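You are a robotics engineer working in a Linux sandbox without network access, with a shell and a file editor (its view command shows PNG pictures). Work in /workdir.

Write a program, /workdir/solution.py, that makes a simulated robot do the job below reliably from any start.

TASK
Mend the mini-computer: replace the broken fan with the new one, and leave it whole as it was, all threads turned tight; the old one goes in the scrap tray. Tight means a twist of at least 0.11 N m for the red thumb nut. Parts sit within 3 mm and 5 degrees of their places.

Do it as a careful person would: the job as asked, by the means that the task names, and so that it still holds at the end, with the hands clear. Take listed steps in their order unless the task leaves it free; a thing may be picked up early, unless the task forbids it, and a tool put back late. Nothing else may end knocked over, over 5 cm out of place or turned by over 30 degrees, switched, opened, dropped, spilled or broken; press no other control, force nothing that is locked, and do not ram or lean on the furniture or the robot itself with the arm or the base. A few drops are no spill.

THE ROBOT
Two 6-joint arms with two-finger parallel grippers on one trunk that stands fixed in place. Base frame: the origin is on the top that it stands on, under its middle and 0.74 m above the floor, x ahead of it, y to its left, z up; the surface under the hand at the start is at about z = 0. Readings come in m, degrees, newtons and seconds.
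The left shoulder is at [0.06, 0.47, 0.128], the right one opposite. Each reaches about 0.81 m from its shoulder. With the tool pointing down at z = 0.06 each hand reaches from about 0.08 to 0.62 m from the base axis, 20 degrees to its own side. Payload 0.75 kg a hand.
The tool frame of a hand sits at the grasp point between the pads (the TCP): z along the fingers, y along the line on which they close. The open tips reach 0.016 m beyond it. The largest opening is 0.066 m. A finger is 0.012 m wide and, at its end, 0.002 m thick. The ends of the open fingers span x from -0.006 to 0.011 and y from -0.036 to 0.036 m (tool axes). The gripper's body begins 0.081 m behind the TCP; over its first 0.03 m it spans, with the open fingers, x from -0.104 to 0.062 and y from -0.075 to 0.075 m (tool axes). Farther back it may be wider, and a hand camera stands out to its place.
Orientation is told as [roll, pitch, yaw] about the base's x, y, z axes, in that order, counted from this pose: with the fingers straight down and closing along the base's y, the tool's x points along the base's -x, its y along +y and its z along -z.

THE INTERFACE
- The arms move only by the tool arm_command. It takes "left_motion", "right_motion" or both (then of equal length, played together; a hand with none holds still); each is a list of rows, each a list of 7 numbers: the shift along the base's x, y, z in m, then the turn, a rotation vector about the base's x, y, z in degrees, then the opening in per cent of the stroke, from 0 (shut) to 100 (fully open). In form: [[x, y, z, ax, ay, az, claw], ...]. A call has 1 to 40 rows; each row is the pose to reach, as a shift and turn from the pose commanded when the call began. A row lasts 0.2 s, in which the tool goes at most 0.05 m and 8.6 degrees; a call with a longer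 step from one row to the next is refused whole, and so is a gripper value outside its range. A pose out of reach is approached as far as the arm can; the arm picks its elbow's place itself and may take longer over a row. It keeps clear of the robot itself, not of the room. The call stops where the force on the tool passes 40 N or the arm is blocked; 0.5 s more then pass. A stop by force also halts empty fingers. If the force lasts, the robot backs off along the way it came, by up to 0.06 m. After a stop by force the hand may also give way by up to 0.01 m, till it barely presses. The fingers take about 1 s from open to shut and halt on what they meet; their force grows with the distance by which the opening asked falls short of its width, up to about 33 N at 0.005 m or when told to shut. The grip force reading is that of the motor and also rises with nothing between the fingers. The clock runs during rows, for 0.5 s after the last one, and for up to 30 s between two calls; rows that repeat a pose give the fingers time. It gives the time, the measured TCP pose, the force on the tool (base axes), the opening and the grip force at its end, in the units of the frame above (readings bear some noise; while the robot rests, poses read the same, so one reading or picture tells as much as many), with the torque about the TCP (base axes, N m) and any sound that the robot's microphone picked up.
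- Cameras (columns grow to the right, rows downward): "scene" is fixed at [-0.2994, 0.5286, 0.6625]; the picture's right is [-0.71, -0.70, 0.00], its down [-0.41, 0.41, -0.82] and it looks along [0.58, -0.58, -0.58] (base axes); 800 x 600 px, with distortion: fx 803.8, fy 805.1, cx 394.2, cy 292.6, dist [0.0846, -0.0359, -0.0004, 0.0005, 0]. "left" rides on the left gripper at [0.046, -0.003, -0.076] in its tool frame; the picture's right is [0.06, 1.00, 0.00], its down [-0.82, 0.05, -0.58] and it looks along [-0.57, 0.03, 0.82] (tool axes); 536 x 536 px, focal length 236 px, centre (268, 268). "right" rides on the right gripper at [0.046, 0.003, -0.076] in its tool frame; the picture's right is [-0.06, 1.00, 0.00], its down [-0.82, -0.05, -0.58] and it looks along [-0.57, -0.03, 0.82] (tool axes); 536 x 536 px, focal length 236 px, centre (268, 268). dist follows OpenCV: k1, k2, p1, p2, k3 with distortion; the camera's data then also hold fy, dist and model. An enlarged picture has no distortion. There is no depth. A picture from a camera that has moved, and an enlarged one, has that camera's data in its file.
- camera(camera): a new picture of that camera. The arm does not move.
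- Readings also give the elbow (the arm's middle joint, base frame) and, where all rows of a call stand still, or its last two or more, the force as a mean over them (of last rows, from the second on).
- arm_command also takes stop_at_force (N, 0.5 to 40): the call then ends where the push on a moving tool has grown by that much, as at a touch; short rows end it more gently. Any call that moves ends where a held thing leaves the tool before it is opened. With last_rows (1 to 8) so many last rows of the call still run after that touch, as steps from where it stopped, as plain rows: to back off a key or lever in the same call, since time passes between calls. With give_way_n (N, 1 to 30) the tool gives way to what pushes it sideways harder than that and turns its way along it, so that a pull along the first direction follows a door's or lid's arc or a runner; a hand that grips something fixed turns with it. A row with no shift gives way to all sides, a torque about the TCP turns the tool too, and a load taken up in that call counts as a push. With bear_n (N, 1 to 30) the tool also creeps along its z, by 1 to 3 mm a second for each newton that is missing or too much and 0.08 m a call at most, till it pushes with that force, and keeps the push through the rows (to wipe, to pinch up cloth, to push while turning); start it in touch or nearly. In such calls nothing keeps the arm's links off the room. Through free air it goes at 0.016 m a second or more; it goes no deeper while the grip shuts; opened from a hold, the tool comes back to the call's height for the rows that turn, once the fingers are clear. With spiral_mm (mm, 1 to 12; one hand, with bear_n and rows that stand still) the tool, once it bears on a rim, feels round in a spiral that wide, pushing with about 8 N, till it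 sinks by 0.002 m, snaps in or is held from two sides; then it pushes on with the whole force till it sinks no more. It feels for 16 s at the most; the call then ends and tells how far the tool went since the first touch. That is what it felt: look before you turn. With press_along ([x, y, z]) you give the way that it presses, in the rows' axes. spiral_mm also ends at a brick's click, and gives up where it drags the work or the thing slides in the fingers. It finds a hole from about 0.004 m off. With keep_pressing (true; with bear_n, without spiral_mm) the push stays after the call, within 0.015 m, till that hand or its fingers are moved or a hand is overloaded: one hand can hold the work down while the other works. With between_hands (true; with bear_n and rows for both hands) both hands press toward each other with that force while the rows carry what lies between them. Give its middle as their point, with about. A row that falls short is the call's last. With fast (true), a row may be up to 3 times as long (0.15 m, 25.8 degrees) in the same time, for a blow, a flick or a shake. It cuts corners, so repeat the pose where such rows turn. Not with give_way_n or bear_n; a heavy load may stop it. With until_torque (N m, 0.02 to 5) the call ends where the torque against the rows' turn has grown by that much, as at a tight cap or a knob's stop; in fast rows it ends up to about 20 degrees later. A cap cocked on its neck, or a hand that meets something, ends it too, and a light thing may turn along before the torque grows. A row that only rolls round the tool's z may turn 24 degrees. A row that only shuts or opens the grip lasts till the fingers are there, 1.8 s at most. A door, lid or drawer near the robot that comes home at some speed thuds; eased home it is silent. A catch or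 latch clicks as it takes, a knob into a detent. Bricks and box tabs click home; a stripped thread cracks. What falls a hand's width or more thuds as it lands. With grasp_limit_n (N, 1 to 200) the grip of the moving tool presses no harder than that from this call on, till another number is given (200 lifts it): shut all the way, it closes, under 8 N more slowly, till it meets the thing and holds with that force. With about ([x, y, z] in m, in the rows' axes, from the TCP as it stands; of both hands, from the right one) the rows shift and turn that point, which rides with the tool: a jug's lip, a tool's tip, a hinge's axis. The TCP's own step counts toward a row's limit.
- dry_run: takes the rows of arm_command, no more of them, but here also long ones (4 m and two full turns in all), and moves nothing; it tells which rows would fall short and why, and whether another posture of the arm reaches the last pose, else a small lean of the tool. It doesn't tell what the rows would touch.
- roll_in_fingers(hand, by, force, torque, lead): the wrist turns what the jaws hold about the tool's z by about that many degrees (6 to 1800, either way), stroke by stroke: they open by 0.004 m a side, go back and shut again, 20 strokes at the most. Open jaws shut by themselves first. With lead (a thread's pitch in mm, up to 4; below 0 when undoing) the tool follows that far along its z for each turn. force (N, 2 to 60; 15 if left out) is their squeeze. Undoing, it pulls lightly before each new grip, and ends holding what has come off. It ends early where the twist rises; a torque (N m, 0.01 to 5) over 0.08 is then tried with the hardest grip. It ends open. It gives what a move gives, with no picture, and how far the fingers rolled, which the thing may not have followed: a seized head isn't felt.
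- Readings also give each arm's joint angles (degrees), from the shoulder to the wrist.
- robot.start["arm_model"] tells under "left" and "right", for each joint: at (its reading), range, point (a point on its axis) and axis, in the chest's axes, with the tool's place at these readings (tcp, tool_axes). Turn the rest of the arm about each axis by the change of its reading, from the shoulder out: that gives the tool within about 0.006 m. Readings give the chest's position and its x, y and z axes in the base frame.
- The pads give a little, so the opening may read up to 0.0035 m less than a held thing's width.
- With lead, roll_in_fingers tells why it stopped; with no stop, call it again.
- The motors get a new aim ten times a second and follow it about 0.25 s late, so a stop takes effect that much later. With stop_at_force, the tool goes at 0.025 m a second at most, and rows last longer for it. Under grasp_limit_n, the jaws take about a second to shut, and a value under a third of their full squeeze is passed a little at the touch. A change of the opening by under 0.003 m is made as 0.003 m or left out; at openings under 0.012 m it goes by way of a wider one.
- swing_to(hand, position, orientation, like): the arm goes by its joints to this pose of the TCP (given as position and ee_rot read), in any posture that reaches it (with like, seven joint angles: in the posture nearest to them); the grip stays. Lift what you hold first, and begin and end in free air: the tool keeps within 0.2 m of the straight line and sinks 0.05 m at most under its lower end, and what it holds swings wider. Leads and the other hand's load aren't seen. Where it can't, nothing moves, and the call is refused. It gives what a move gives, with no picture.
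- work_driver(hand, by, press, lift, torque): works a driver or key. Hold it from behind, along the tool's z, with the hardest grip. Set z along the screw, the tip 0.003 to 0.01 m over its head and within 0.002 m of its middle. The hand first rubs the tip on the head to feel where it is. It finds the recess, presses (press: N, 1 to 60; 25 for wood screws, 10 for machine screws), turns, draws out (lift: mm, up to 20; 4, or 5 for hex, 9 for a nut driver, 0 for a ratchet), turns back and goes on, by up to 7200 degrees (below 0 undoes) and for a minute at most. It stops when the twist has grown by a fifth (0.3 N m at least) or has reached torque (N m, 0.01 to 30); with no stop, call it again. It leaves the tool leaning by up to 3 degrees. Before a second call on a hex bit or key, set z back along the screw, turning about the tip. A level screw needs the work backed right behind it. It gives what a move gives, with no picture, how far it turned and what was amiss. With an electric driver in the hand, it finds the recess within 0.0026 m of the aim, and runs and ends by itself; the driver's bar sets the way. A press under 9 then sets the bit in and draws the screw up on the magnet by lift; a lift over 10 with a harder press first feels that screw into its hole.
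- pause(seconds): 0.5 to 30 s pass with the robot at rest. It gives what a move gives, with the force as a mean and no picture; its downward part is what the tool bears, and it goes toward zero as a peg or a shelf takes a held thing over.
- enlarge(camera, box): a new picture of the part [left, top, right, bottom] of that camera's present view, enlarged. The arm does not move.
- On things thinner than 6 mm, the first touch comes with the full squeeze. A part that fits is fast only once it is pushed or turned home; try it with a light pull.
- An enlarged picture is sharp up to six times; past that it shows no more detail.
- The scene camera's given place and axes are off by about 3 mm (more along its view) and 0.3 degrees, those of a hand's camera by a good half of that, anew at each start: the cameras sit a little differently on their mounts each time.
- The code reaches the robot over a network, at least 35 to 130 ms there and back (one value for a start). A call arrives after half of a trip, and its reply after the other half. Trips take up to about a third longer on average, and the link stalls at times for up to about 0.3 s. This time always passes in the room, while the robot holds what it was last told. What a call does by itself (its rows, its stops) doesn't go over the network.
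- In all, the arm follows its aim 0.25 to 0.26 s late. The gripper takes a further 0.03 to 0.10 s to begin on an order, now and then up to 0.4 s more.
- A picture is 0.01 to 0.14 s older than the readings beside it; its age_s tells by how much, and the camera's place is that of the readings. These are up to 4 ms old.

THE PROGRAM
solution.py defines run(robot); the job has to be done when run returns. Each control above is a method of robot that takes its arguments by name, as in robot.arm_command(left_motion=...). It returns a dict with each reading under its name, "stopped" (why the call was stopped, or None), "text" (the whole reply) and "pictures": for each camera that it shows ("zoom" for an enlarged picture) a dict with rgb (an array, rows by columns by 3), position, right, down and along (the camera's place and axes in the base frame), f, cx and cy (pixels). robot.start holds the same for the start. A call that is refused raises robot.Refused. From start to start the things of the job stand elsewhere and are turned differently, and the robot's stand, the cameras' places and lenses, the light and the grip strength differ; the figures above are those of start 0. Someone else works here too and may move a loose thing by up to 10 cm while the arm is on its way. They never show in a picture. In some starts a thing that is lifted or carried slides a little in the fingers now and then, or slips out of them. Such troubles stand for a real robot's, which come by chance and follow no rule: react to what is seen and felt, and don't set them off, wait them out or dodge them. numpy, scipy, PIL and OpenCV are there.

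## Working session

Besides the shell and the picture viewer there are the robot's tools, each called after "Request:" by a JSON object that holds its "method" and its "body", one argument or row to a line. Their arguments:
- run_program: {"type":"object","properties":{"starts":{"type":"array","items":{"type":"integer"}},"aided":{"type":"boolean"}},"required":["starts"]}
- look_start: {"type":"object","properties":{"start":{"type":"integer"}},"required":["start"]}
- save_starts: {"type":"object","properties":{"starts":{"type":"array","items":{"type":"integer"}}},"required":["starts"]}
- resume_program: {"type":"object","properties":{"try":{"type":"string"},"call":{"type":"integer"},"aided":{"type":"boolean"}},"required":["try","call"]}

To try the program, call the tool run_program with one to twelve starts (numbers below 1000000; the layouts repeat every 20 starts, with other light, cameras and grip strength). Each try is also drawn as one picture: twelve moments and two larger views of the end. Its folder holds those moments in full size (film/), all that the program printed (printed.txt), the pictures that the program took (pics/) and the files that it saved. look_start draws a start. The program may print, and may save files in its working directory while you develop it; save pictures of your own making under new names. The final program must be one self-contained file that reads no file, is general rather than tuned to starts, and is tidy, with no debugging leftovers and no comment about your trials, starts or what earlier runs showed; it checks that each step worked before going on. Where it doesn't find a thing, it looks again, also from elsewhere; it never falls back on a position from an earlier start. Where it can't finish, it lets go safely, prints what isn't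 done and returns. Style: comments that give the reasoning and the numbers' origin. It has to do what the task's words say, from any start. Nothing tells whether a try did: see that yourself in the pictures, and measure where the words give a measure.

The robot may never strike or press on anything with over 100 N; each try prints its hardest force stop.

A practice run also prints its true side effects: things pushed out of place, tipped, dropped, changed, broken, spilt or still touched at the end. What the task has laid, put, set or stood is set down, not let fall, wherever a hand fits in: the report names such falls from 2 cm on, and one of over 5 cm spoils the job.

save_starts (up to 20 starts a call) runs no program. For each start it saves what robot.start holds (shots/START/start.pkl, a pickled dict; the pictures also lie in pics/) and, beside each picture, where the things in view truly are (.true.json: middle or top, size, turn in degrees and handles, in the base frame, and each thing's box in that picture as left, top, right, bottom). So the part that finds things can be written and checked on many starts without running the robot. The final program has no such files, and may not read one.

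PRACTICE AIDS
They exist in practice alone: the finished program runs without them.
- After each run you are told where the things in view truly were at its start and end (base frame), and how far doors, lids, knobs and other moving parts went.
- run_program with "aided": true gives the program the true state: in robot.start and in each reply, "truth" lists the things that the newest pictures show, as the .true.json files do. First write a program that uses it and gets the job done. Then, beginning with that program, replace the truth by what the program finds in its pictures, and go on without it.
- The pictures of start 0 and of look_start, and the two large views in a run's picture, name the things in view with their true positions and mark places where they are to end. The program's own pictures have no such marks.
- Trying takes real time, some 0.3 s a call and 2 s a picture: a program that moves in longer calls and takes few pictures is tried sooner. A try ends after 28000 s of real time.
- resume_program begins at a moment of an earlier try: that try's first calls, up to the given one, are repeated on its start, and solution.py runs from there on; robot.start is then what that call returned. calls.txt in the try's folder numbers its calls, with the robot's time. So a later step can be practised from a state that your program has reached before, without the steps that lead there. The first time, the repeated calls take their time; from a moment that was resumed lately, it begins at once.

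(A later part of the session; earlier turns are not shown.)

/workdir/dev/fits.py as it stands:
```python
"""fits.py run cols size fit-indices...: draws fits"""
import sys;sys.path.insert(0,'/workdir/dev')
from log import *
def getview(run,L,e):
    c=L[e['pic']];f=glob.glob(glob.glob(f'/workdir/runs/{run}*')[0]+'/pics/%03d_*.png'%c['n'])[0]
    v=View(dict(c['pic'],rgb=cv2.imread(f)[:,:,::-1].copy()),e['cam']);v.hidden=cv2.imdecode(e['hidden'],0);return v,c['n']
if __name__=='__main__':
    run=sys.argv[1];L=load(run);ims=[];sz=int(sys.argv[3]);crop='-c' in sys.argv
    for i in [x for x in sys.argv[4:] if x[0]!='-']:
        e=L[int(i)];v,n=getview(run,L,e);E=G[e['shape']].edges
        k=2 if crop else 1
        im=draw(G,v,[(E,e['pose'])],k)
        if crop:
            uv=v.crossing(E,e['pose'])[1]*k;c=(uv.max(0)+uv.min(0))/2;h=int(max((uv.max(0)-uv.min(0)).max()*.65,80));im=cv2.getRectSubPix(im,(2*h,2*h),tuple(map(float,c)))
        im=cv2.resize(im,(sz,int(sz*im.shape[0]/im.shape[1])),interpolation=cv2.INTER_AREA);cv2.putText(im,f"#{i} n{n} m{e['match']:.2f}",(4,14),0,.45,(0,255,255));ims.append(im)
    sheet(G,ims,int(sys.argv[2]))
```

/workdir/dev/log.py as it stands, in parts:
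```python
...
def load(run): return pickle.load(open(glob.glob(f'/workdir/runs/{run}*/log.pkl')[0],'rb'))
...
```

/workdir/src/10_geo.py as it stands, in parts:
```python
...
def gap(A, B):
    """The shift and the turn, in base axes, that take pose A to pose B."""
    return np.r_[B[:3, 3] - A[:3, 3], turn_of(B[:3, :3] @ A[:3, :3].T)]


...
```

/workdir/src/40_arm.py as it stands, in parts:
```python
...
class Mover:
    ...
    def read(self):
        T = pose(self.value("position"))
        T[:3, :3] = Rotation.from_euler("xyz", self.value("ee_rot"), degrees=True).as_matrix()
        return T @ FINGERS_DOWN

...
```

```bash
cd /workdir; python3 dev/log.py 017_start5 | cut -c1-190; python3 dev/log.py 017_start7 10 | cut -c1-190 | head -50
```

```text
1 t1 survey/go_home/travel/get_in_step l swing_to (250.4 384.7 313.8 y-0.0 t0.6) F [0, 0, 2] Tz -0.02 w66.0   
2 t2 _s/survey/go_home/travel l 5 (246.8 386.0 190.4 y0.1 t1.0) F [4, -1, 2] Tz -0.01 w66.0   
3 t4 _s/survey/go_home/travel l 3 (305.1 423.5 243.4 y-0.0 t1.1) F [-3, 0, -2] Tz -0.02 w66.0   
4 t4 survey/go_home/travel/get_in_step r swing_to (395.7 -470.7 202.1 y0.1 t1.0) F [0, 0, 2] Tz 0.02 w66.0   
5 t5 _s/survey/go_home/travel r 1 (394.9 -470.1 181.4 y0.1 t2.1) F [0, 0, 2] Tz 0.05 w66.0   
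6 t7 _s/survey/go_home/travel r 5 (299.7 -423.5 253.9 y0.0 t0.6) F [4, 1, 2] Tz -0.02 w66.0   
   9 fit#10 look_around/_s/survey/find SHUT (239.6 176.1 35.0 y91.1 t0.3) d [-40.4, 116.1, -7.0, 0.0, 0.4, 91.1] m0.81 s1.00
   9 fit#11 look_around/_s/survey/find TRAY (180.0 -12.4 -5.1 y42.1 t0.2) d [-100.0, -72.4, -5.1, -0.1, 0.2, 42.1] m0.85 s1.00
   9 fit#12 look_around/_s/survey/find NEW_FAN (371.6 226.0 -3.6 y25.2 t0.3) d [91.6, 166.0, -3.6, -0.2, 0.2, 25.2] m0.65 s1.00
13 t30 come_over_nut/approach/set_fingers l 1 (307.2 423.6 245.3 y-0.0 t0.9) F [1, 0, 2] Tz 0.04 w36.0   
14 t37 crew/come_over_nut/approach/travel l 32 (180.5 232.4 189.5 y-160.2 t0.1) F [0, 0, 3] Tz 0.01 w36.0   
15 t38 crew/come_over_nut/approach/travel l 3 (180.2 232.8 113.6 y-160.0 t0.3) F [0, 0, 3] Tz 0.01 w36.0   
   16 fit#22 ome_over_nut/approach/look LID (246.9 186.4 42.9 y97.4 t2.8) d [7.3, 10.3, 0.9, 2.1, -1.8, 6.3] m0.56 s0.59
   16 fit#23 ome_over_nut/approach/look LID (246.8 186.5 43.0 y97.4 t2.7) d [7.2, 10.3, 1.0, 2.1, -1.7, 6.3] m0.55 s0.59
17 t42 crew/come_over_nut/approach/settle l 3 (179.1 234.2 84.5 y-153.7 t2.8) F [1, -1, 2] Tz -0.01 w36.0   
   18 fit#26 ome_over_nut/approach/look LID (236.5 186.4 42.5 y99.0 t0.2) d [-8.3, 2.7, 0.5, 0.1, -0.2, 1.6] m0.29 s0.54
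   18 fit#27 ome_over_nut/approach/look LID (251.9 191.6 42.5 y11.6 t0.1) d [7.1, 7.9, 0.5, -0.2, -0.0, -85.7] m0.23 s0.49
   18 MISHAP unscrew/come_over_nut/approach/look/__init__ ("the case isn't where it was",)
19 t46 _s/survey/go_home/travel l 1 (179.1 234.8 89.2 y-153.7 t2.9) F [0, 0, -4] Tz -0.01 w36.0   
20 t48 _s/survey/go_home/travel l 4 (179.1 232.3 189.6 y-153.7 t2.7) F [1, 0, -2] Tz 0.00 w36.0   
21 t54 _s/survey/go_home/travel l 30 (298.9 422.9 251.1 y-0.2 t0.3) F [0, -2, -3] Tz -0.01 w36.0   
   24 fit#35 recover/_s/survey/find SHUT (239.6 176.2 35.0 y91.1 t0.3) d [-40.4, 116.2, -7.0, -0.2, 0.3, -6.3] m0.80 s1.00
28 t66 come_over_nut/approach/set_fingers l 1 (299.5 422.8 253.1 y0.2 t0.7) F [0, 0, 0] Tz 0.01 w36.0   
29 t73 crew/come_over_nut/approach/travel l 32 (181.0 232.9 189.0 y-159.8 t0.2) F [-1, 0, 2] Tz 0.01 w36.0   
30 t74 crew/come_over_nut/approach/travel l 3 (180.7 234.3 114.4 y-159.9 t2.6) F [0, 0, 2] Tz 0.00 w36.0   
   31 fit#45 ome_over_nut/approach/look LID (245.2 183.9 41.5 y97.1 t0.1) d [5.6, 7.7, -0.5, 0.0, 0.0, 6.0] m0.57 s0.58
   31 fit#46 ome_over_nut/approach/look LID (245.2 183.9 41.4 y97.0 t0.1) d [5.5, 7.7, -0.6, 0.0, 0.0, 5.9] m0.57 s0.58
32 t78 crew/come_over_nut/approach/settle l 4 (181.1 233.9 83.6 y-154.1 t2.9) F [0, 0, 2] Tz 0.00 w36.0   
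   33 fit#49 ome_over_nut/approach/look LID (247.9 186.4 42.0 y97.8 t0.1) d [2.6, 2.5, 0.0, -0.0, -0.1, 0.7] m0.42 s0.51
   33 fit#50 ome_over_nut/approach/look LID (247.4 185.4 41.2 y97.2 t0.1) d [2.1, 1.6, -0.8, -0.1, 0.0, 0.0] m0.48 s0.52
   33 MISHAP unscrew/come_over_nut/approach/look/__init__ ("the case isn't where it was",)
34 t81 go_home/travel l 1 (180.6 233.2 88.3 y-154.2 t2.8) F [0, 0, -3] Tz -0.02 w36.0   
35 t83 go_home/travel l 4 (180.2 232.8 190.2 y-154.1 t2.7) F [0, 0, -2] Tz -0.03 w36.0   
36 t89 go_home/travel l 30 (299.5 422.4 250.5 y0.1 t0.3) F [-1, 0, -3] Tz 0.00 w36.0   
13 t32 come_over_nut/approach/set_fingers l 1 (296.9 423.7 253.2 y-0.0 t0.8) F [2, 0, 1] Tz -0.03 w36.0   
14 t40 crew/come_over_nut/approach/travel l 36 (324.8 206.8 183.0 y-160.0 t0.8) F [-3, 4, -2] Tz -0.01 w36.0   
15 t41 crew/come_over_nut/approach/travel l 3 (323.7 206.6 113.1 y-160.0 t0.4) F [1, -1, 3] Tz -0.01 w36.0   
   16 fit#22 ome_over_nut/approach/look LID (394.2 153.1 41.1 y96.3 t2.1) d [4.2, -4.9, -0.9, 1.9, -0.9, -2.1] m0.97 s0.56
17 t43 crew/come_over_nut/approach/settle l 4 (327.2 201.5 81.2 y-162.2 t2.2) F [0, 0, 2] Tz 0.06 w36.0   
   18 fit#25 ome_over_nut/approach/look LID (392.8 149.9 42.4 y96.2 t0.1) d [-0.2, -0.8, 0.4, -0.1, 0.0, -0.2] m0.86 s0.45
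19 t44 unscrew/come_over_nut/settle l 1 (328.2 200.3 78.4 y-160.0 t2.1) F [1, -1, 2] Tz -0.04 w36.0   
20 t45 unscrew/come_over_nut/settle l 2 (328.1 201.5 63.8 y-159.9 t2.0) F [0, -1, 2] Tz 0.04 w36.0   
   21 fit#29 unscrew/centre_on/look LID (386.7 148.9 41.7 y95.9 t0.1) d [-6.1, -1.1, -0.3, -0.1, -0.0, -0.3] m0.62 s0.39
   21 fit#30 unscrew/centre_on/look LID (393.6 152.7 42.1 y8.5 t0.2) d [0.7, 2.7, 0.1, 0.2, -0.1, -87.7] m0.33 s0.35
   22 fit#32 unscrew/centre_on NUT (327.2 200.6 44.0 y95.9 t0.0) d [4.1, -0.1, -1.0, -0.0, 0.0, 0.0] m0.42 s1.00
23 t48 unscrew/centre_on/settle l 1 (326.4 200.8 61.7 y-159.8 t2.0) F [3, -3, 0] Tz -0.02 w36.0   
24 t49 unscrew/centre_on/settle l 1 (328.9 199.3 64.6 y-159.8 t2.0) F [0, 1, -3] Tz 0.00 w36.0   
25 t50 unscrew/centre_on/settle l 1 (327.7 199.6 65.0 y-160.0 t2.0) F [4, -5, 0] Tz 0.02 w36.0   
26 t51 unscrew/centre_on/settle l 1 (326.2 200.1 63.3 y-160.0 t1.8) F [0, -1, 1] Tz 0.01 w36.0   
27 t51 unscrew/centre_on/settle l 1 (327.7 199.3 63.8 y-160.2 t2.1) F [-4, 5, -1] Tz 0.00 w36.0   
28 t52 unscrew/centre_on/settle l 1 (326.7 199.4 63.3 y-159.7 t1.9) F [4, -5, -1] Tz 0.02 w36.0   
29 t53 unscrew/centre_on/relax l 1 (326.8 199.4 63.4 y-159.7 t1.8) F [-1, 2, -2] Tz -0.01 w36.0   
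30 t54 screw/turn_nut/shut_on/set_fingers l 1 (326.3 200.3 63.4 y-159.5 t1.9) F [-1, 2, 1] Tz 0.04 w16.3   
31 t56 unscrew/turn_nut/roll l 7 (331.6 202.5 63.8 y0.0 t2.4) F [3, 0, 0] Tz -0.06 w15.8   
32 t57 unscrew/turn_back/set_fingers l 1 (327.7 198.6 63.7 y0.0 t1.8) F [2, -2, 0] Tz -0.04 w29.8   
33 t59 unscrew/turn_back/roll l 7 (327.2 199.0 63.8 y-159.4 t1.8) F [1, -1, 0] Tz -0.02 w29.8   
   34 fit#45 unscrew/centre_on/look LID (394.1 152.6 42.5 y100.3 t0.0) d [3.3, 3.8, 0.5, 0.0, -0.0, 4.4] m0.27 s0.34
   34 fit#46 unscrew/centre_on/look LID (392.8 152.5 41.9 y9.3 t0.1) d [1.9, 3.7, -0.1, -0.1, -0.1, -86.6] m0.32 s0.35
   34 MISHAP unscrew/centre_on/look/__init__ ("the case isn't where it was",)
35 t62 _s/survey/go_home/travel l 1 (327.8 198.7 88.8 y-159.5 t1.9) F [-1, 1, -4] Tz 0.00 w29.8   
36 t63 _s/survey/go_home/travel l 4 (327.0 199.7 191.0 y-159.4 t2.0) F [0, -1, -3] Tz 0.03 w29.8   
37 t71 _s/survey/go_home/travel l 36 (298.5 422.5 251.5 y-0.0 t0.5) F [4, -1, 2] Tz -0.02 w29.8   
   40 fit#54 recover/_s/survey/find SHUT (388.9 158.3 41.6 y98.8 t0.4) d [108.9, 98.3, -0.4, 0.1, 0.4, 2.9] m0.71 s1.00
44 t85 come_over_nut/approach/set_fingers l 1 (296.6 423.1 250.7 y-0.0 t0.4) F [5, -1, 2] Tz 0.03 w35.8   
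45 t93 crew/come_over_nut/approach/travel l 36 (322.7 206.7 186.7 y-160.0 t0.5) F [-4, 4, -1] Tz -0.02 w35.8   
46 t94 crew/come_over_nut/approach/travel l 3 (323.1 205.4 114.9 y-159.9 t1.9) F [1, -1, 2] Tz -0.02 w35.8   
   47 fit#64 ome_over_nut/approach/look LID (386.8 153.7 41.5 y101.2 t0.2) d [-2.1, -4.6, -0.5, -0.2, 0.0, 2.5] m0.32 s0.58
   47 fit#65 ome_over_nut/approach/look LID (394.6 155.2 42.2 y100.2 t0.2) d [5.8, -3.1, 0.2, -0.1, 0.1, 1.4] m0.31 s0.57
   47 MISHAP unscrew/come_over_nut/approach/look/__init__ ("the case isn't where it was",)
48 t97 go_home/travel l 3 (323.2 205.5 189.5 y-159.6 t2.0) F [1, -1, -3] Tz -0.01 w35.8   
49 t105 go_home/travel l 36 (297.8 422.1 251.6 y-0.2 t0.4) F [4, 0, 2] Tz -0.03 w35.8   
```

```bash
cd /workdir; python3 dev/fits.py 017_start5 2 536 22 26 45 49; cp w/o.png w/a.png; python3 dev/fits.py 017_start7 2 536 22 29 45 64; python3 -c "
import cv2,numpy as np
cv2.imwrite('w/b.png',cv2.imread('w/o.png'))"
```

```text
Traceback (most recent call last):
  File "/workdir/dev/fits.py", line 10, in <module>
    e=L[int(i)];v,n=getview(run,L,e);E=G[e['shape']].edges
                    ~~~~~~~^^^^^^^^^
  File "/workdir/dev/fits.py", line 5, in getview
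    c=L[e['pic']];f=glob.glob(glob.glob(f'/workdir/runs/{run}*')[0]+'/pics/%03d_*.png'%c['n'])[0]
                    ~~~~~~~~~~~~~~~~~~~~~~~~~~~~~~~~~~~~~~~~~~~~~~~~~~~~~~~~~~~~~~~~~~~~~~~~~~^^^
IndexError: list index out of range
Traceback (most recent call last):
  File "/workdir/dev/fits.py", line 10, in <module>
    e=L[int(i)];v,n=getview(run,L,e);E=G[e['shape']].edges
                    ~~~~~~~^^^^^^^^^
  File "/workdir/dev/fits.py", line 5, in getview
    c=L[e['pic']];f=glob.glob(glob.glob(f'/workdir/runs/{run}*')[0]+'/pics/%03d_*.png'%c['n'])[0]
                    ~~~~~~~~~~~~~~~~~~~~~~~~~~~~~~~~~~~~~~~~~~~~~~~~~~~~~~~~~~~~~~~~~~~~~~~~~~^^^
IndexError: list index out of range
```

View /workdir/w/a.png

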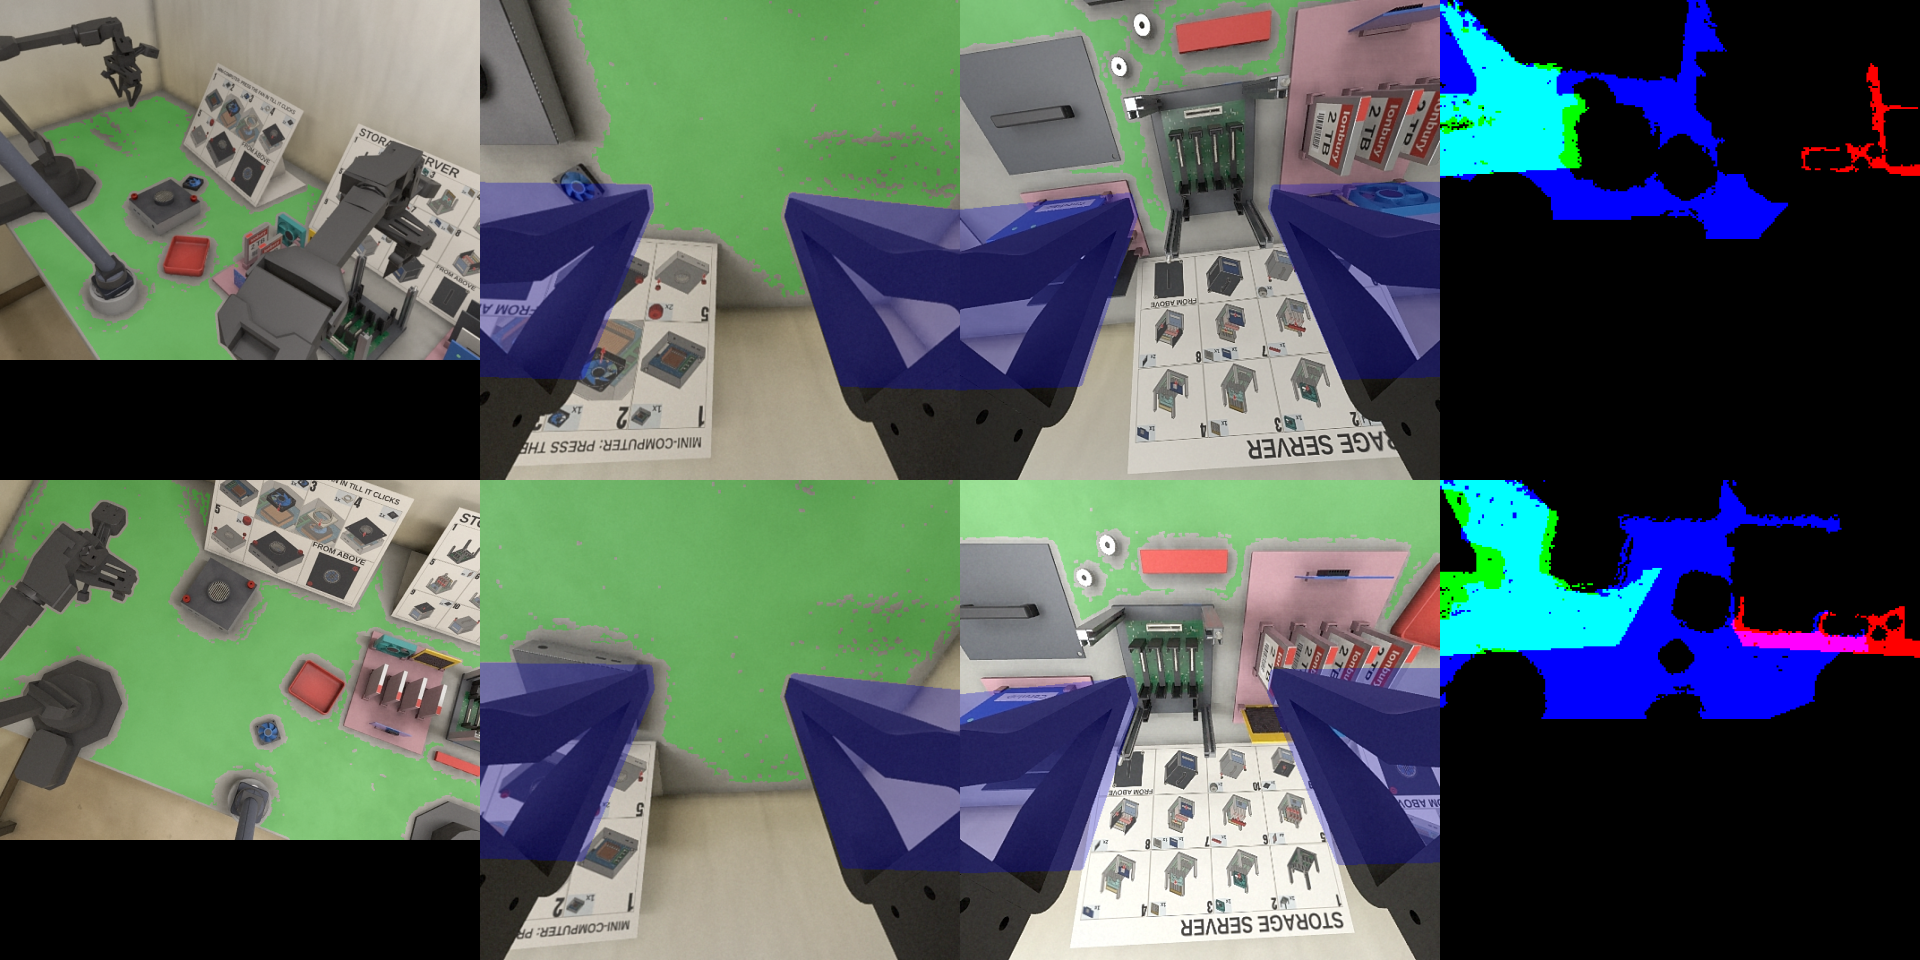

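View /workdir/w/b.png

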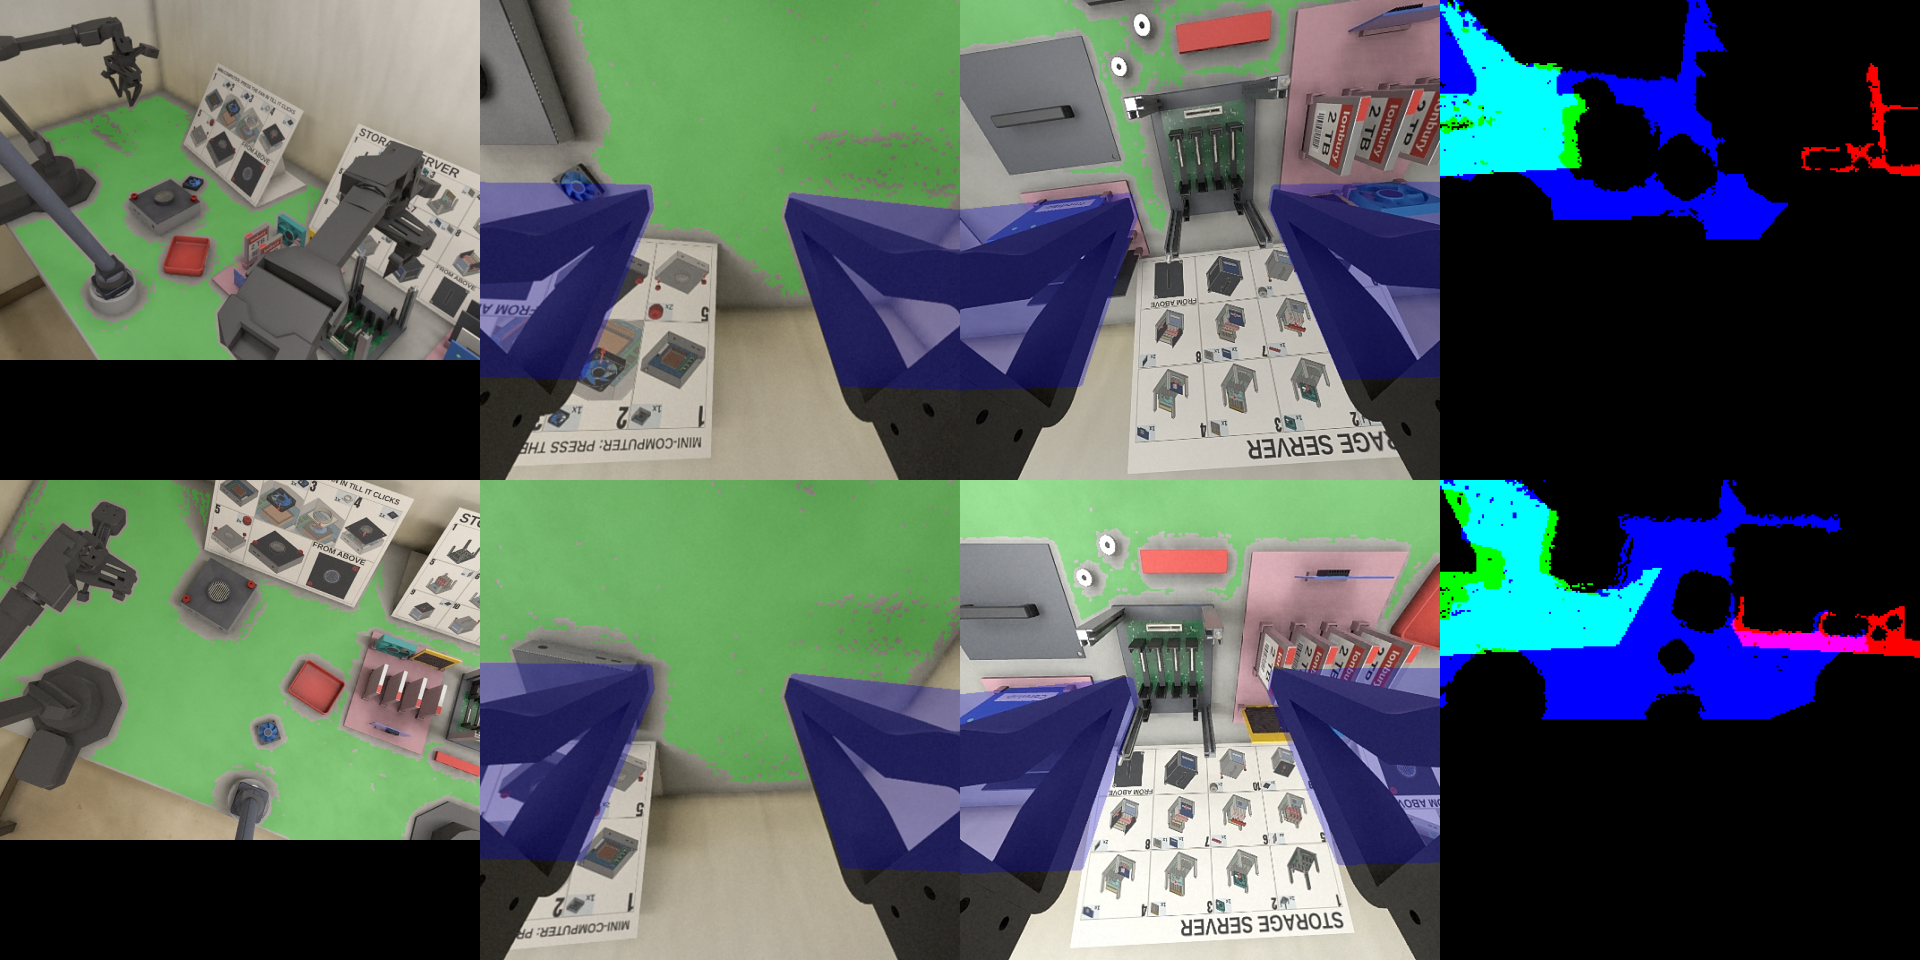

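```bash
cd /workdir; ls runs/017_start5/pics | head -40 | tr '\n' ' '; head -20 runs/017_start5/calls.txt | cut -c1-120; ls runs/017_start0/pics | wc -l
```

```text
000_left.json 000_left.png 000_right.json 000_right.png 000_scene.json 000_scene.png 008_scene.json 008_scene.png 009_left.json 009_left.png 010_right.json 010_right.png 011_scene.json 011_scene.png 012_left.json 012_left.png 013_right.json 013_right.png 018_left.json 018_left.png 021_left.json 021_left.png 027_scene.json 027_scene.png 028_left.json 028_left.png 029_right.json 029_right.png 030_scene.json 030_scene.png 031_left.json 031_left.png 032_right.json 032_right.png 037_left.json 037_left.png 040_left.json 040_left.png 1 0.9 s swing_to
2 2.5 s arm_command
3 3.7 s arm_command
4 4.4 s swing_to
5 5.2 s arm_command
6 6.8 s arm_command
7 6.8 s camera
8 7.0 s camera
9 7.1 s camera
10 27.2 s camera
11 27.3 s camera
12 27.4 s camera
13 29.7 s arm_command
14 36.8 s arm_command
15 37.9 s arm_command
16 38.0 s camera
17 42.5 s arm_command
18 42.5 s camera
19 46.1 s arm_command
20 47.5 s arm_command
126
```

```bash
cd /workdir; python3 - <<'E'
s=open('dev/fits.py').read()
s=s.replace("""f=glob.glob(glob.glob(f'/workdir/runs/{run}*')[0]+'/pics/%03d_*.png'%c['n'])[0]""","""f=picfile(run,L,e['pic'])""")
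s=s.replace("def getview","""def picfile(run,L,i):
    fs=sorted([f for f in glob.glob(glob.glob(f'/workdir/runs/{run}*')[0]+'/pics/*.png') if not f.split('/')[-1].startswith('000_')],key=lambda f:int(f.split('/')[-1].split('_')[0]))
    return fs[sum('pic' in x and x['kind']=='call' for x in L[:i])]
def getview""")
open('dev/fits.py','w').write(s)
E
python3 dev/fits.py 017_start5 3 536 22 26 49 && cp w/o.png w/a.png; python3 dev/fits.py 017_start7 3 536 29 45 64; python3 -c "
import cv2,numpy as np
cv2.imwrite('w/o.png',np.vstack([cv2.imread('w/a.png'),cv2.imread('w/o.png')]))"
```

```text
(no output)
```

View /workdir/w/o.png

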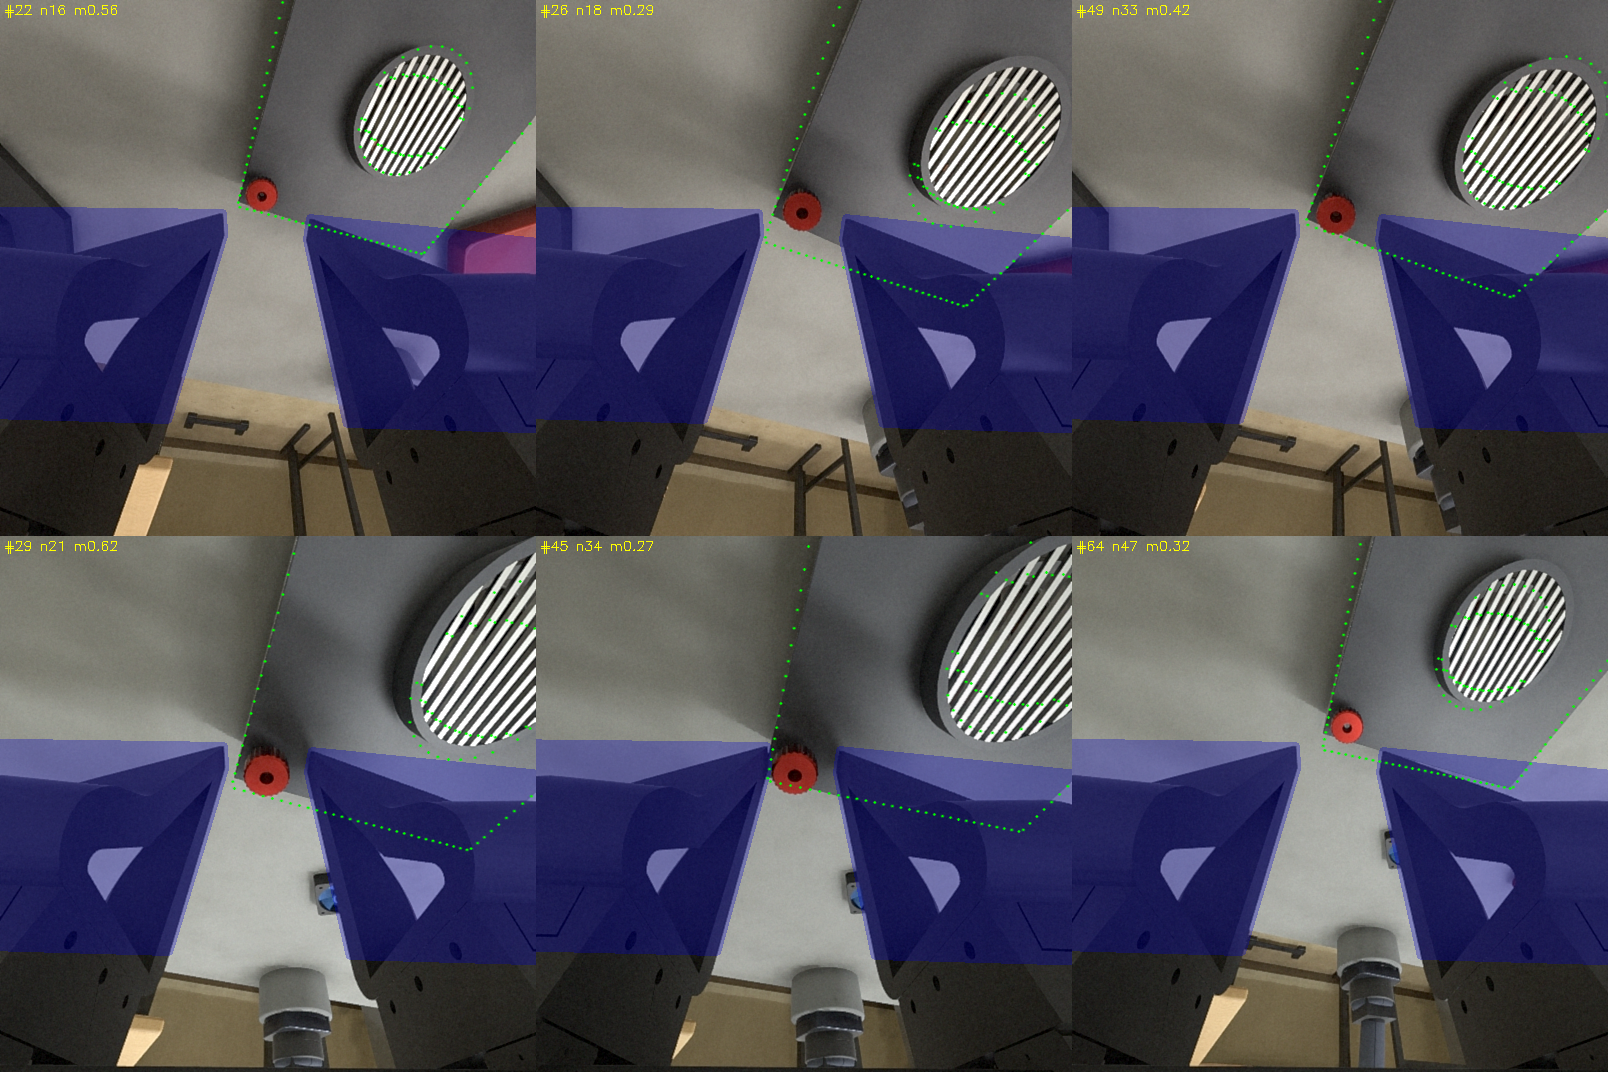

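```bash
cd /workdir; python3 dev/log.py 017_start0 13 175 | sed -e 's/unscrew\///; s/screw\///' | cut -c1-150 | grep -v "turn_back/set_f" | awk 'NR<60 || NR>135'
```

```text
13 t33 come_over_nut/approach/set_fingers l 1 (294.5 425.5 252.1 y0.2 t0.4) F [2, -1, 2] Tz 0.02 w36.0   
14 t39 crew/come_over_nut/approach/travel l 26 (268.5 42.4 178.4 y-139.9 t0.8) F [-3, 6, -3] Tz 0.02 w36.0   
15 t40 crew/come_over_nut/approach/travel l 3 (267.2 46.9 113.6 y-139.9 t0.4) F [0, -1, 2] Tz -0.01 w36.0   
   16 fit#22 ome_over_nut/approach/look LID (186.1 71.9 41.8 y-64.9 t0.2) d [-2.2, 2.5, -0.2, 0.1, 0.2, -2.6] m1.00 s0.42
17 t42 crew/come_over_nut/approach/settle l 4 (262.7 44.0 82.1 y-142.6 t0.4) F [1, -1, 2] Tz -0.03 w36.0   
   18 fit#25 ome_over_nut/approach/look LID (186.1 71.7 42.1 y-64.9 t0.1) d [-0.3, -0.1, 0.1, -0.1, 0.1, 0.0] m1.00 s0.35
19 t43 come_over_nut/settle l 1 (263.5 43.7 77.1 y-140.1 t0.1) F [0, 0, 2] Tz 0.01 w36.0   
20 t44 come_over_nut/settle l 2 (263.2 43.1 64.1 y-140.2 t0.1) F [0, -2, 2] Tz 0.00 w36.0   
   21 fit#29 centre_on/look LID (186.2 71.7 41.9 y-65.0 t0.1) d [0.1, -0.1, -0.1, -0.1, 0.0, -0.1] m0.98 s0.33
   22 fit#31 centre_on NUT (264.2 44.7 47.8 y-65.0 t0.0) d [0.9, 1.0, 2.8, -0.0, 0.0, -0.0] m0.75 s1.00
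23 t45 centre_on/settle l 1 (264.5 44.6 63.6 y-140.1 t0.1) F [-1, 0, 0] Tz -0.02 w36.0   
24 t46 centre_on/relax l 1 (264.3 44.9 63.6 y-140.2 t0.2) F [-2, 3, -1] Tz -0.02 w36.0   
25 t47 turn_nut/shut_on/set_fingers l 1 (264.8 44.7 63.6 y-139.8 t0.1) F [0, 2, -1] Tz 0.04 w15.8   
26 t49 turn_nut/roll l 7 (264.1 44.2 63.9 y19.7 t0.2) F [1, 0, 0] Tz 0.00 w15.8   
28 t52 turn_back/roll l 7 (264.2 44.1 63.8 y-139.6 t0.2) F [-2, 3, -1] Tz -0.01 w29.7   
   29 fit#39 centre_on/look LID (186.1 72.1 41.9 y-65.0 t0.0) d [-1.0, -0.6, -0.1, -0.0, -0.0, 0.0] m0.97 s0.31
   30 fit#41 centre_on NUT (262.8 44.1 45.6 y-65.0 t0.0) d [-0.4, -0.0, 0.2, -0.0, 0.0, -0.0] m0.44 s1.00
31 t54 centre_on/settle l 1 (261.0 44.4 62.3 y-140.2 t0.4) F [2, -6, 0] Tz -0.03 w29.7   
32 t54 centre_on/settle l 1 (261.9 43.8 63.2 y-140.0 t0.4) F [0, 0, -2] Tz -0.01 w29.7   
33 t55 centre_on/relax l 1 (262.9 42.6 64.1 y-139.9 t0.4) F [0, -2, 1] Tz -0.04 w29.7   
34 t56 turn_nut/shut_on/set_fingers l 1 (262.7 42.8 64.0 y-139.9 t0.4) F [1, -3, 1] Tz 0.00 w16.8   
35 t58 turn_nut/roll l 7 (267.6 46.3 64.2 y20.2 t0.1) F [2, 1, 7] Tz -0.02 w16.8   
37 t62 turn_back/roll l 7 (262.4 42.9 64.1 y-139.7 t0.3) F [1, -2, 0] Tz -0.01 w29.7   
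   38 fit#50 centre_on/look LID (186.4 72.1 42.1 y-64.6 t0.0) d [0.7, 0.1, 0.1, -0.0, 0.0, 0.4] m0.95 s0.32
   39 fit#52 centre_on NUT (264.5 45.5 48.6 y-64.6 t0.0) d [0.8, 0.9, 2.9, 0.0, 0.0, -0.0] m0.75 s1.00
40 t63 centre_on/settle l 1 (263.6 44.0 64.2 y-139.7 t0.3) F [2, -4, 0] Tz 0.02 w29.7   
41 t64 centre_on/settle l 1 (264.1 44.4 64.2 y-139.8 t0.3) F [3, -5, -2] Tz 0.04 w29.7   
42 t64 centre_on/settle l 1 (264.1 44.5 64.3 y-139.8 t0.3) F [3, -4, -1] Tz 0.02 w29.7   
43 t65 centre_on/settle l 1 (264.3 44.6 64.1 y-139.7 t0.3) F [2, -5, 0] Tz 0.01 w29.7   
44 t66 centre_on/relax l 1 (264.5 44.1 63.6 y-139.7 t0.4) F [2, -5, 0] Tz -0.01 w29.7   
45 t67 turn_nut/shut_on/set_fingers l 1 (264.2 44.5 63.6 y-139.8 t0.4) F [-2, 2, 0] Tz -0.04 w16.2   
46 t69 turn_nut/roll l 7 (266.1 45.9 64.1 y19.9 t0.3) F [-1, 4, 0] Tz 0.02 w15.8   
48 t72 turn_back/roll l 7 (265.0 44.7 64.2 y-139.0 t0.4) F [0, 0, 0] Tz 0.01 w30.0   
   49 fit#63 centre_on/look LID (186.3 72.5 41.8 y-64.6 t0.1) d [-0.9, -0.6, -0.2, 0.0, -0.0, 0.0] m0.95 s0.32
   50 fit#65 centre_on NUT (264.5 46.0 48.9 y-64.6 t0.0) d [0.9, 1.0, 2.8, -0.0, 0.0, -0.0] m0.75 s1.00
51 t74 centre_on/settle l 1 (263.7 47.0 62.0 y-140.0 t0.4) F [4, -7, 0] Tz 0.02 w30.0   
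52 t74 centre_on/settle l 1 (264.2 45.0 64.0 y-140.0 t0.3) F [0, 0, -3] Tz -0.02 w30.0   
53 t75 centre_on/relax l 1 (263.9 43.7 64.8 y-139.9 t0.4) F [1, -2, 0] Tz 0.02 w30.0   
54 t76 turn_nut/shut_on/set_fingers l 1 (263.7 44.2 64.8 y-139.9 t0.3) F [-1, 2, 0] Tz 0.01 w16.8   
55 t78 turn_nut/roll l 7 (266.8 46.5 64.7 y19.5 t0.2) F [0, 2, 4] Tz -0.04 w16.8   
57 t81 turn_back/roll l 7 (264.6 44.9 64.3 y-139.6 t0.3) F [1, -5, 1] Tz -0.02 w29.7   
   58 fit#74 centre_on/look LID (186.2 72.6 42.1 y-64.4 t0.1) d [-1.1, -0.9, 0.1, -0.0, 0.0, 0.1] m0.98 s0.32
   59 fit#76 centre_on NUT (264.4 46.2 49.0 y-64.4 t0.0) d [0.9, 0.9, 2.6, 0.0, 0.0, -0.0] m0.75 s1.00
60 t83 centre_on/settle l 1 (263.4 47.4 61.8 y-139.9 t0.4) F [4, -9, -2] Tz 0.03 w29.7   
61 t84 centre_on/settle l 1 (263.9 47.4 62.3 y-140.0 t0.3) F [0, -1, -4] Tz -0.03 w29.7   
62 t84 centre_on/settle l 1 (265.0 45.3 65.0 y-140.0 t0.2) F [0, 0, -2] Tz -0.03 w29.7   
63 t85 centre_on/settle l 1 (263.6 45.9 64.1 y-139.9 t0.5) F [4, -5, -1] Tz -0.01 w29.7   
64 t86 centre_on/relax l 1 (263.5 45.8 63.8 y-139.9 t0.5) F [0, -1, -1] Tz 0.00 w29.7   
65 t87 turn_nut/shut_on/set_fingers l 1 (264.3 45.7 63.5 y-139.9 t0.5) F [2, -5, 0] Tz 0.00 w16.2   
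66 t89 turn_nut/roll l 7 (266.0 47.0 63.8 y19.8 t0.4) F [0, 0, 1] Tz -0.03 w15.8   
68 t92 turn_back/roll l 7 (263.9 46.6 63.8 y-139.8 t0.4) F [0, -1, -1] Tz -0.02 w29.7   
   69 fit#87 centre_on/look LID (186.3 73.0 42.0 y-64.1 t0.0) d [-0.8, -0.5, 0.0, 0.0, -0.0, 0.4] m0.95 s0.31
   70 fit#89 centre_on NUT (264.6 47.1 49.3 y-64.1 t0.0) d [0.8, 0.9, 2.6, 0.0, 0.0, -0.0] m0.73 s1.00
71 t94 turn_nut/shut_on/set_fingers l 1 (264.5 46.3 63.9 y-139.9 t0.4) F [1, -3, 0] Tz 0.02 w16.8   
72 t96 turn_nut/roll l 7 (266.4 47.5 64.5 y19.5 t0.2) F [-1, 4, -1] Tz -0.03 w16.8   
74 t99 turn_back/roll l 7 (264.5 45.9 64.6 y-139.4 t0.5) F [0, 1, 0] Tz 0.04 w29.7   
   75 fit#95 centre_on/look LID (186.1 73.1 42.2 y-63.9 t0.1) d [-1.0, -0.7, 0.2, -0.1, 0.0, 0.2] m0.95 s0.32
   76 fit#97 centre_on NUT (264.7 47.5 49.9 y-63.9 t0.0) d [0.9, 0.9, 2.7, -0.0, -0.0, -0.0] m0.77 s1.00
77 t100 centre_on/settle l 1 (265.0 46.6 65.5 y-140.3 t0.3) F [2, -6, -3] Tz 0.05 w29.7   
162 t189 set_down/let_go/relax l 1 (342.0 122.2 18.7 y-40.2 t1.1) F [2, -1, 4] Tz 0.00 w16.8   
163 t190 nset_down/let_go/set_fingers l 1 (342.4 121.6 18.7 y-40.1 t0.9) F [2, -3, 0] Tz 0.00 w31.7   
164 t192 set_down/let_go l 3 (342.7 121.2 46.2 y-40.1 t1.0) F [1, -1, -4] Tz 0.02 w31.7   
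   165 fit#208 set_down/look NUT (339.5 123.9 0.9 y-122.6 t0.0) d [-0.4, 0.2, 0.9, 0.0, 0.0, -0.0] m0.73 s1.00
166 t193 _s/survey/go_home/travel l 2 (342.7 120.9 90.0 y-40.2 t1.1) F [2, -1, -3] Tz -0.03 w31.7   
167 t194 _s/survey/go_home/travel l 4 (342.7 121.9 189.8 y-40.3 t1.1) F [2, -2, -3] Tz -0.02 w31.7   
168 t197 _s/survey/go_home/travel l 11 (297.2 424.1 255.2 y0.2 t0.9) F [4, 0, 2] Tz 0.02 w31.7   
172 t200 come_over_nut/approach/set_fingers l 1 (296.6 424.6 254.4 y0.2 t0.8) F [4, 0, 2] Tz 0.00 w35.6   
173 t203 crew/come_over_nut/approach/travel l 14 (106.5 97.5 184.7 y-100.4 t1.0) F [0, 5, -1] Tz -0.04 w35.6   
174 t204 crew/come_over_nut/approach/travel l 3 (107.6 98.5 113.6 y-99.7 t0.1) F [1, -1, 2] Tz -0.04 w35.6   
   175 fit#220 ome_over_nut/approach/look LID (180.3 76.6 42.6 y-62.2 t0.1) d [-5.1, 2.1, 0.6, -0.1, 0.0, 0.2] m0.64 s0.58
   175 fit#221 ome_over_nut/approach/look LID (180.3 76.5 42.6 y-62.2 t0.1) d [-5.0, 2.1, 0.6, -0.1, 0.0, 0.2] m0.64 s0.58
```

```bash
cd /workdir; python3 dev/fits.py 017_start0 3 440 29 220 208 && cp w/o.png w/a.png; python3 dev/fits.py 017_start0 3 440 31 41 52 -c; python3 -c "
import cv2,numpy as np
cv2.imwrite('w/o.png',np.vstack([cv2.imread('w/a.png'),cv2.imread('w/o.png')]))"; python3 - <<'E'
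import sys;sys.path.insert(0,'dev')
from log import *
for r in('017_start0','017_start5','017_start7'):
    e=load(r)[0]
    for h in('left','right'): print(r,h,gap(e['told'][h],e['mount'][h])*[1e3,1e3,1e3,1,1,1], e['told'][h][:3,3]*1e3)
E
```

```text
017_start0 left [-2.06  0.1  -1.3  -0.03 -0.03 -0.15] [ 47.15  -2.59 -75.42]
017_start0 right [ 0.41 -0.79  1.    0.25  0.02  0.16] [ 46.16   3.79 -75.57]
017_start5 left [ 1.05  1.05 -1.18  0.03  0.07 -0.06] [ 46.09  -2.94 -75.43]
017_start5 right [ 0.15  0.58  0.17  0.12 -0.04 -0.04] [ 46.56   1.75 -75.76]
017_start7 left [-1.19  0.66 -1.54 -0.17  0.01  0.01] [ 47.02  -2.95 -75.45]
017_start7 right [-4.33 -0.81  0.26  0.09  0.12  0.16] [ 47.37   3.91 -75.27]
```

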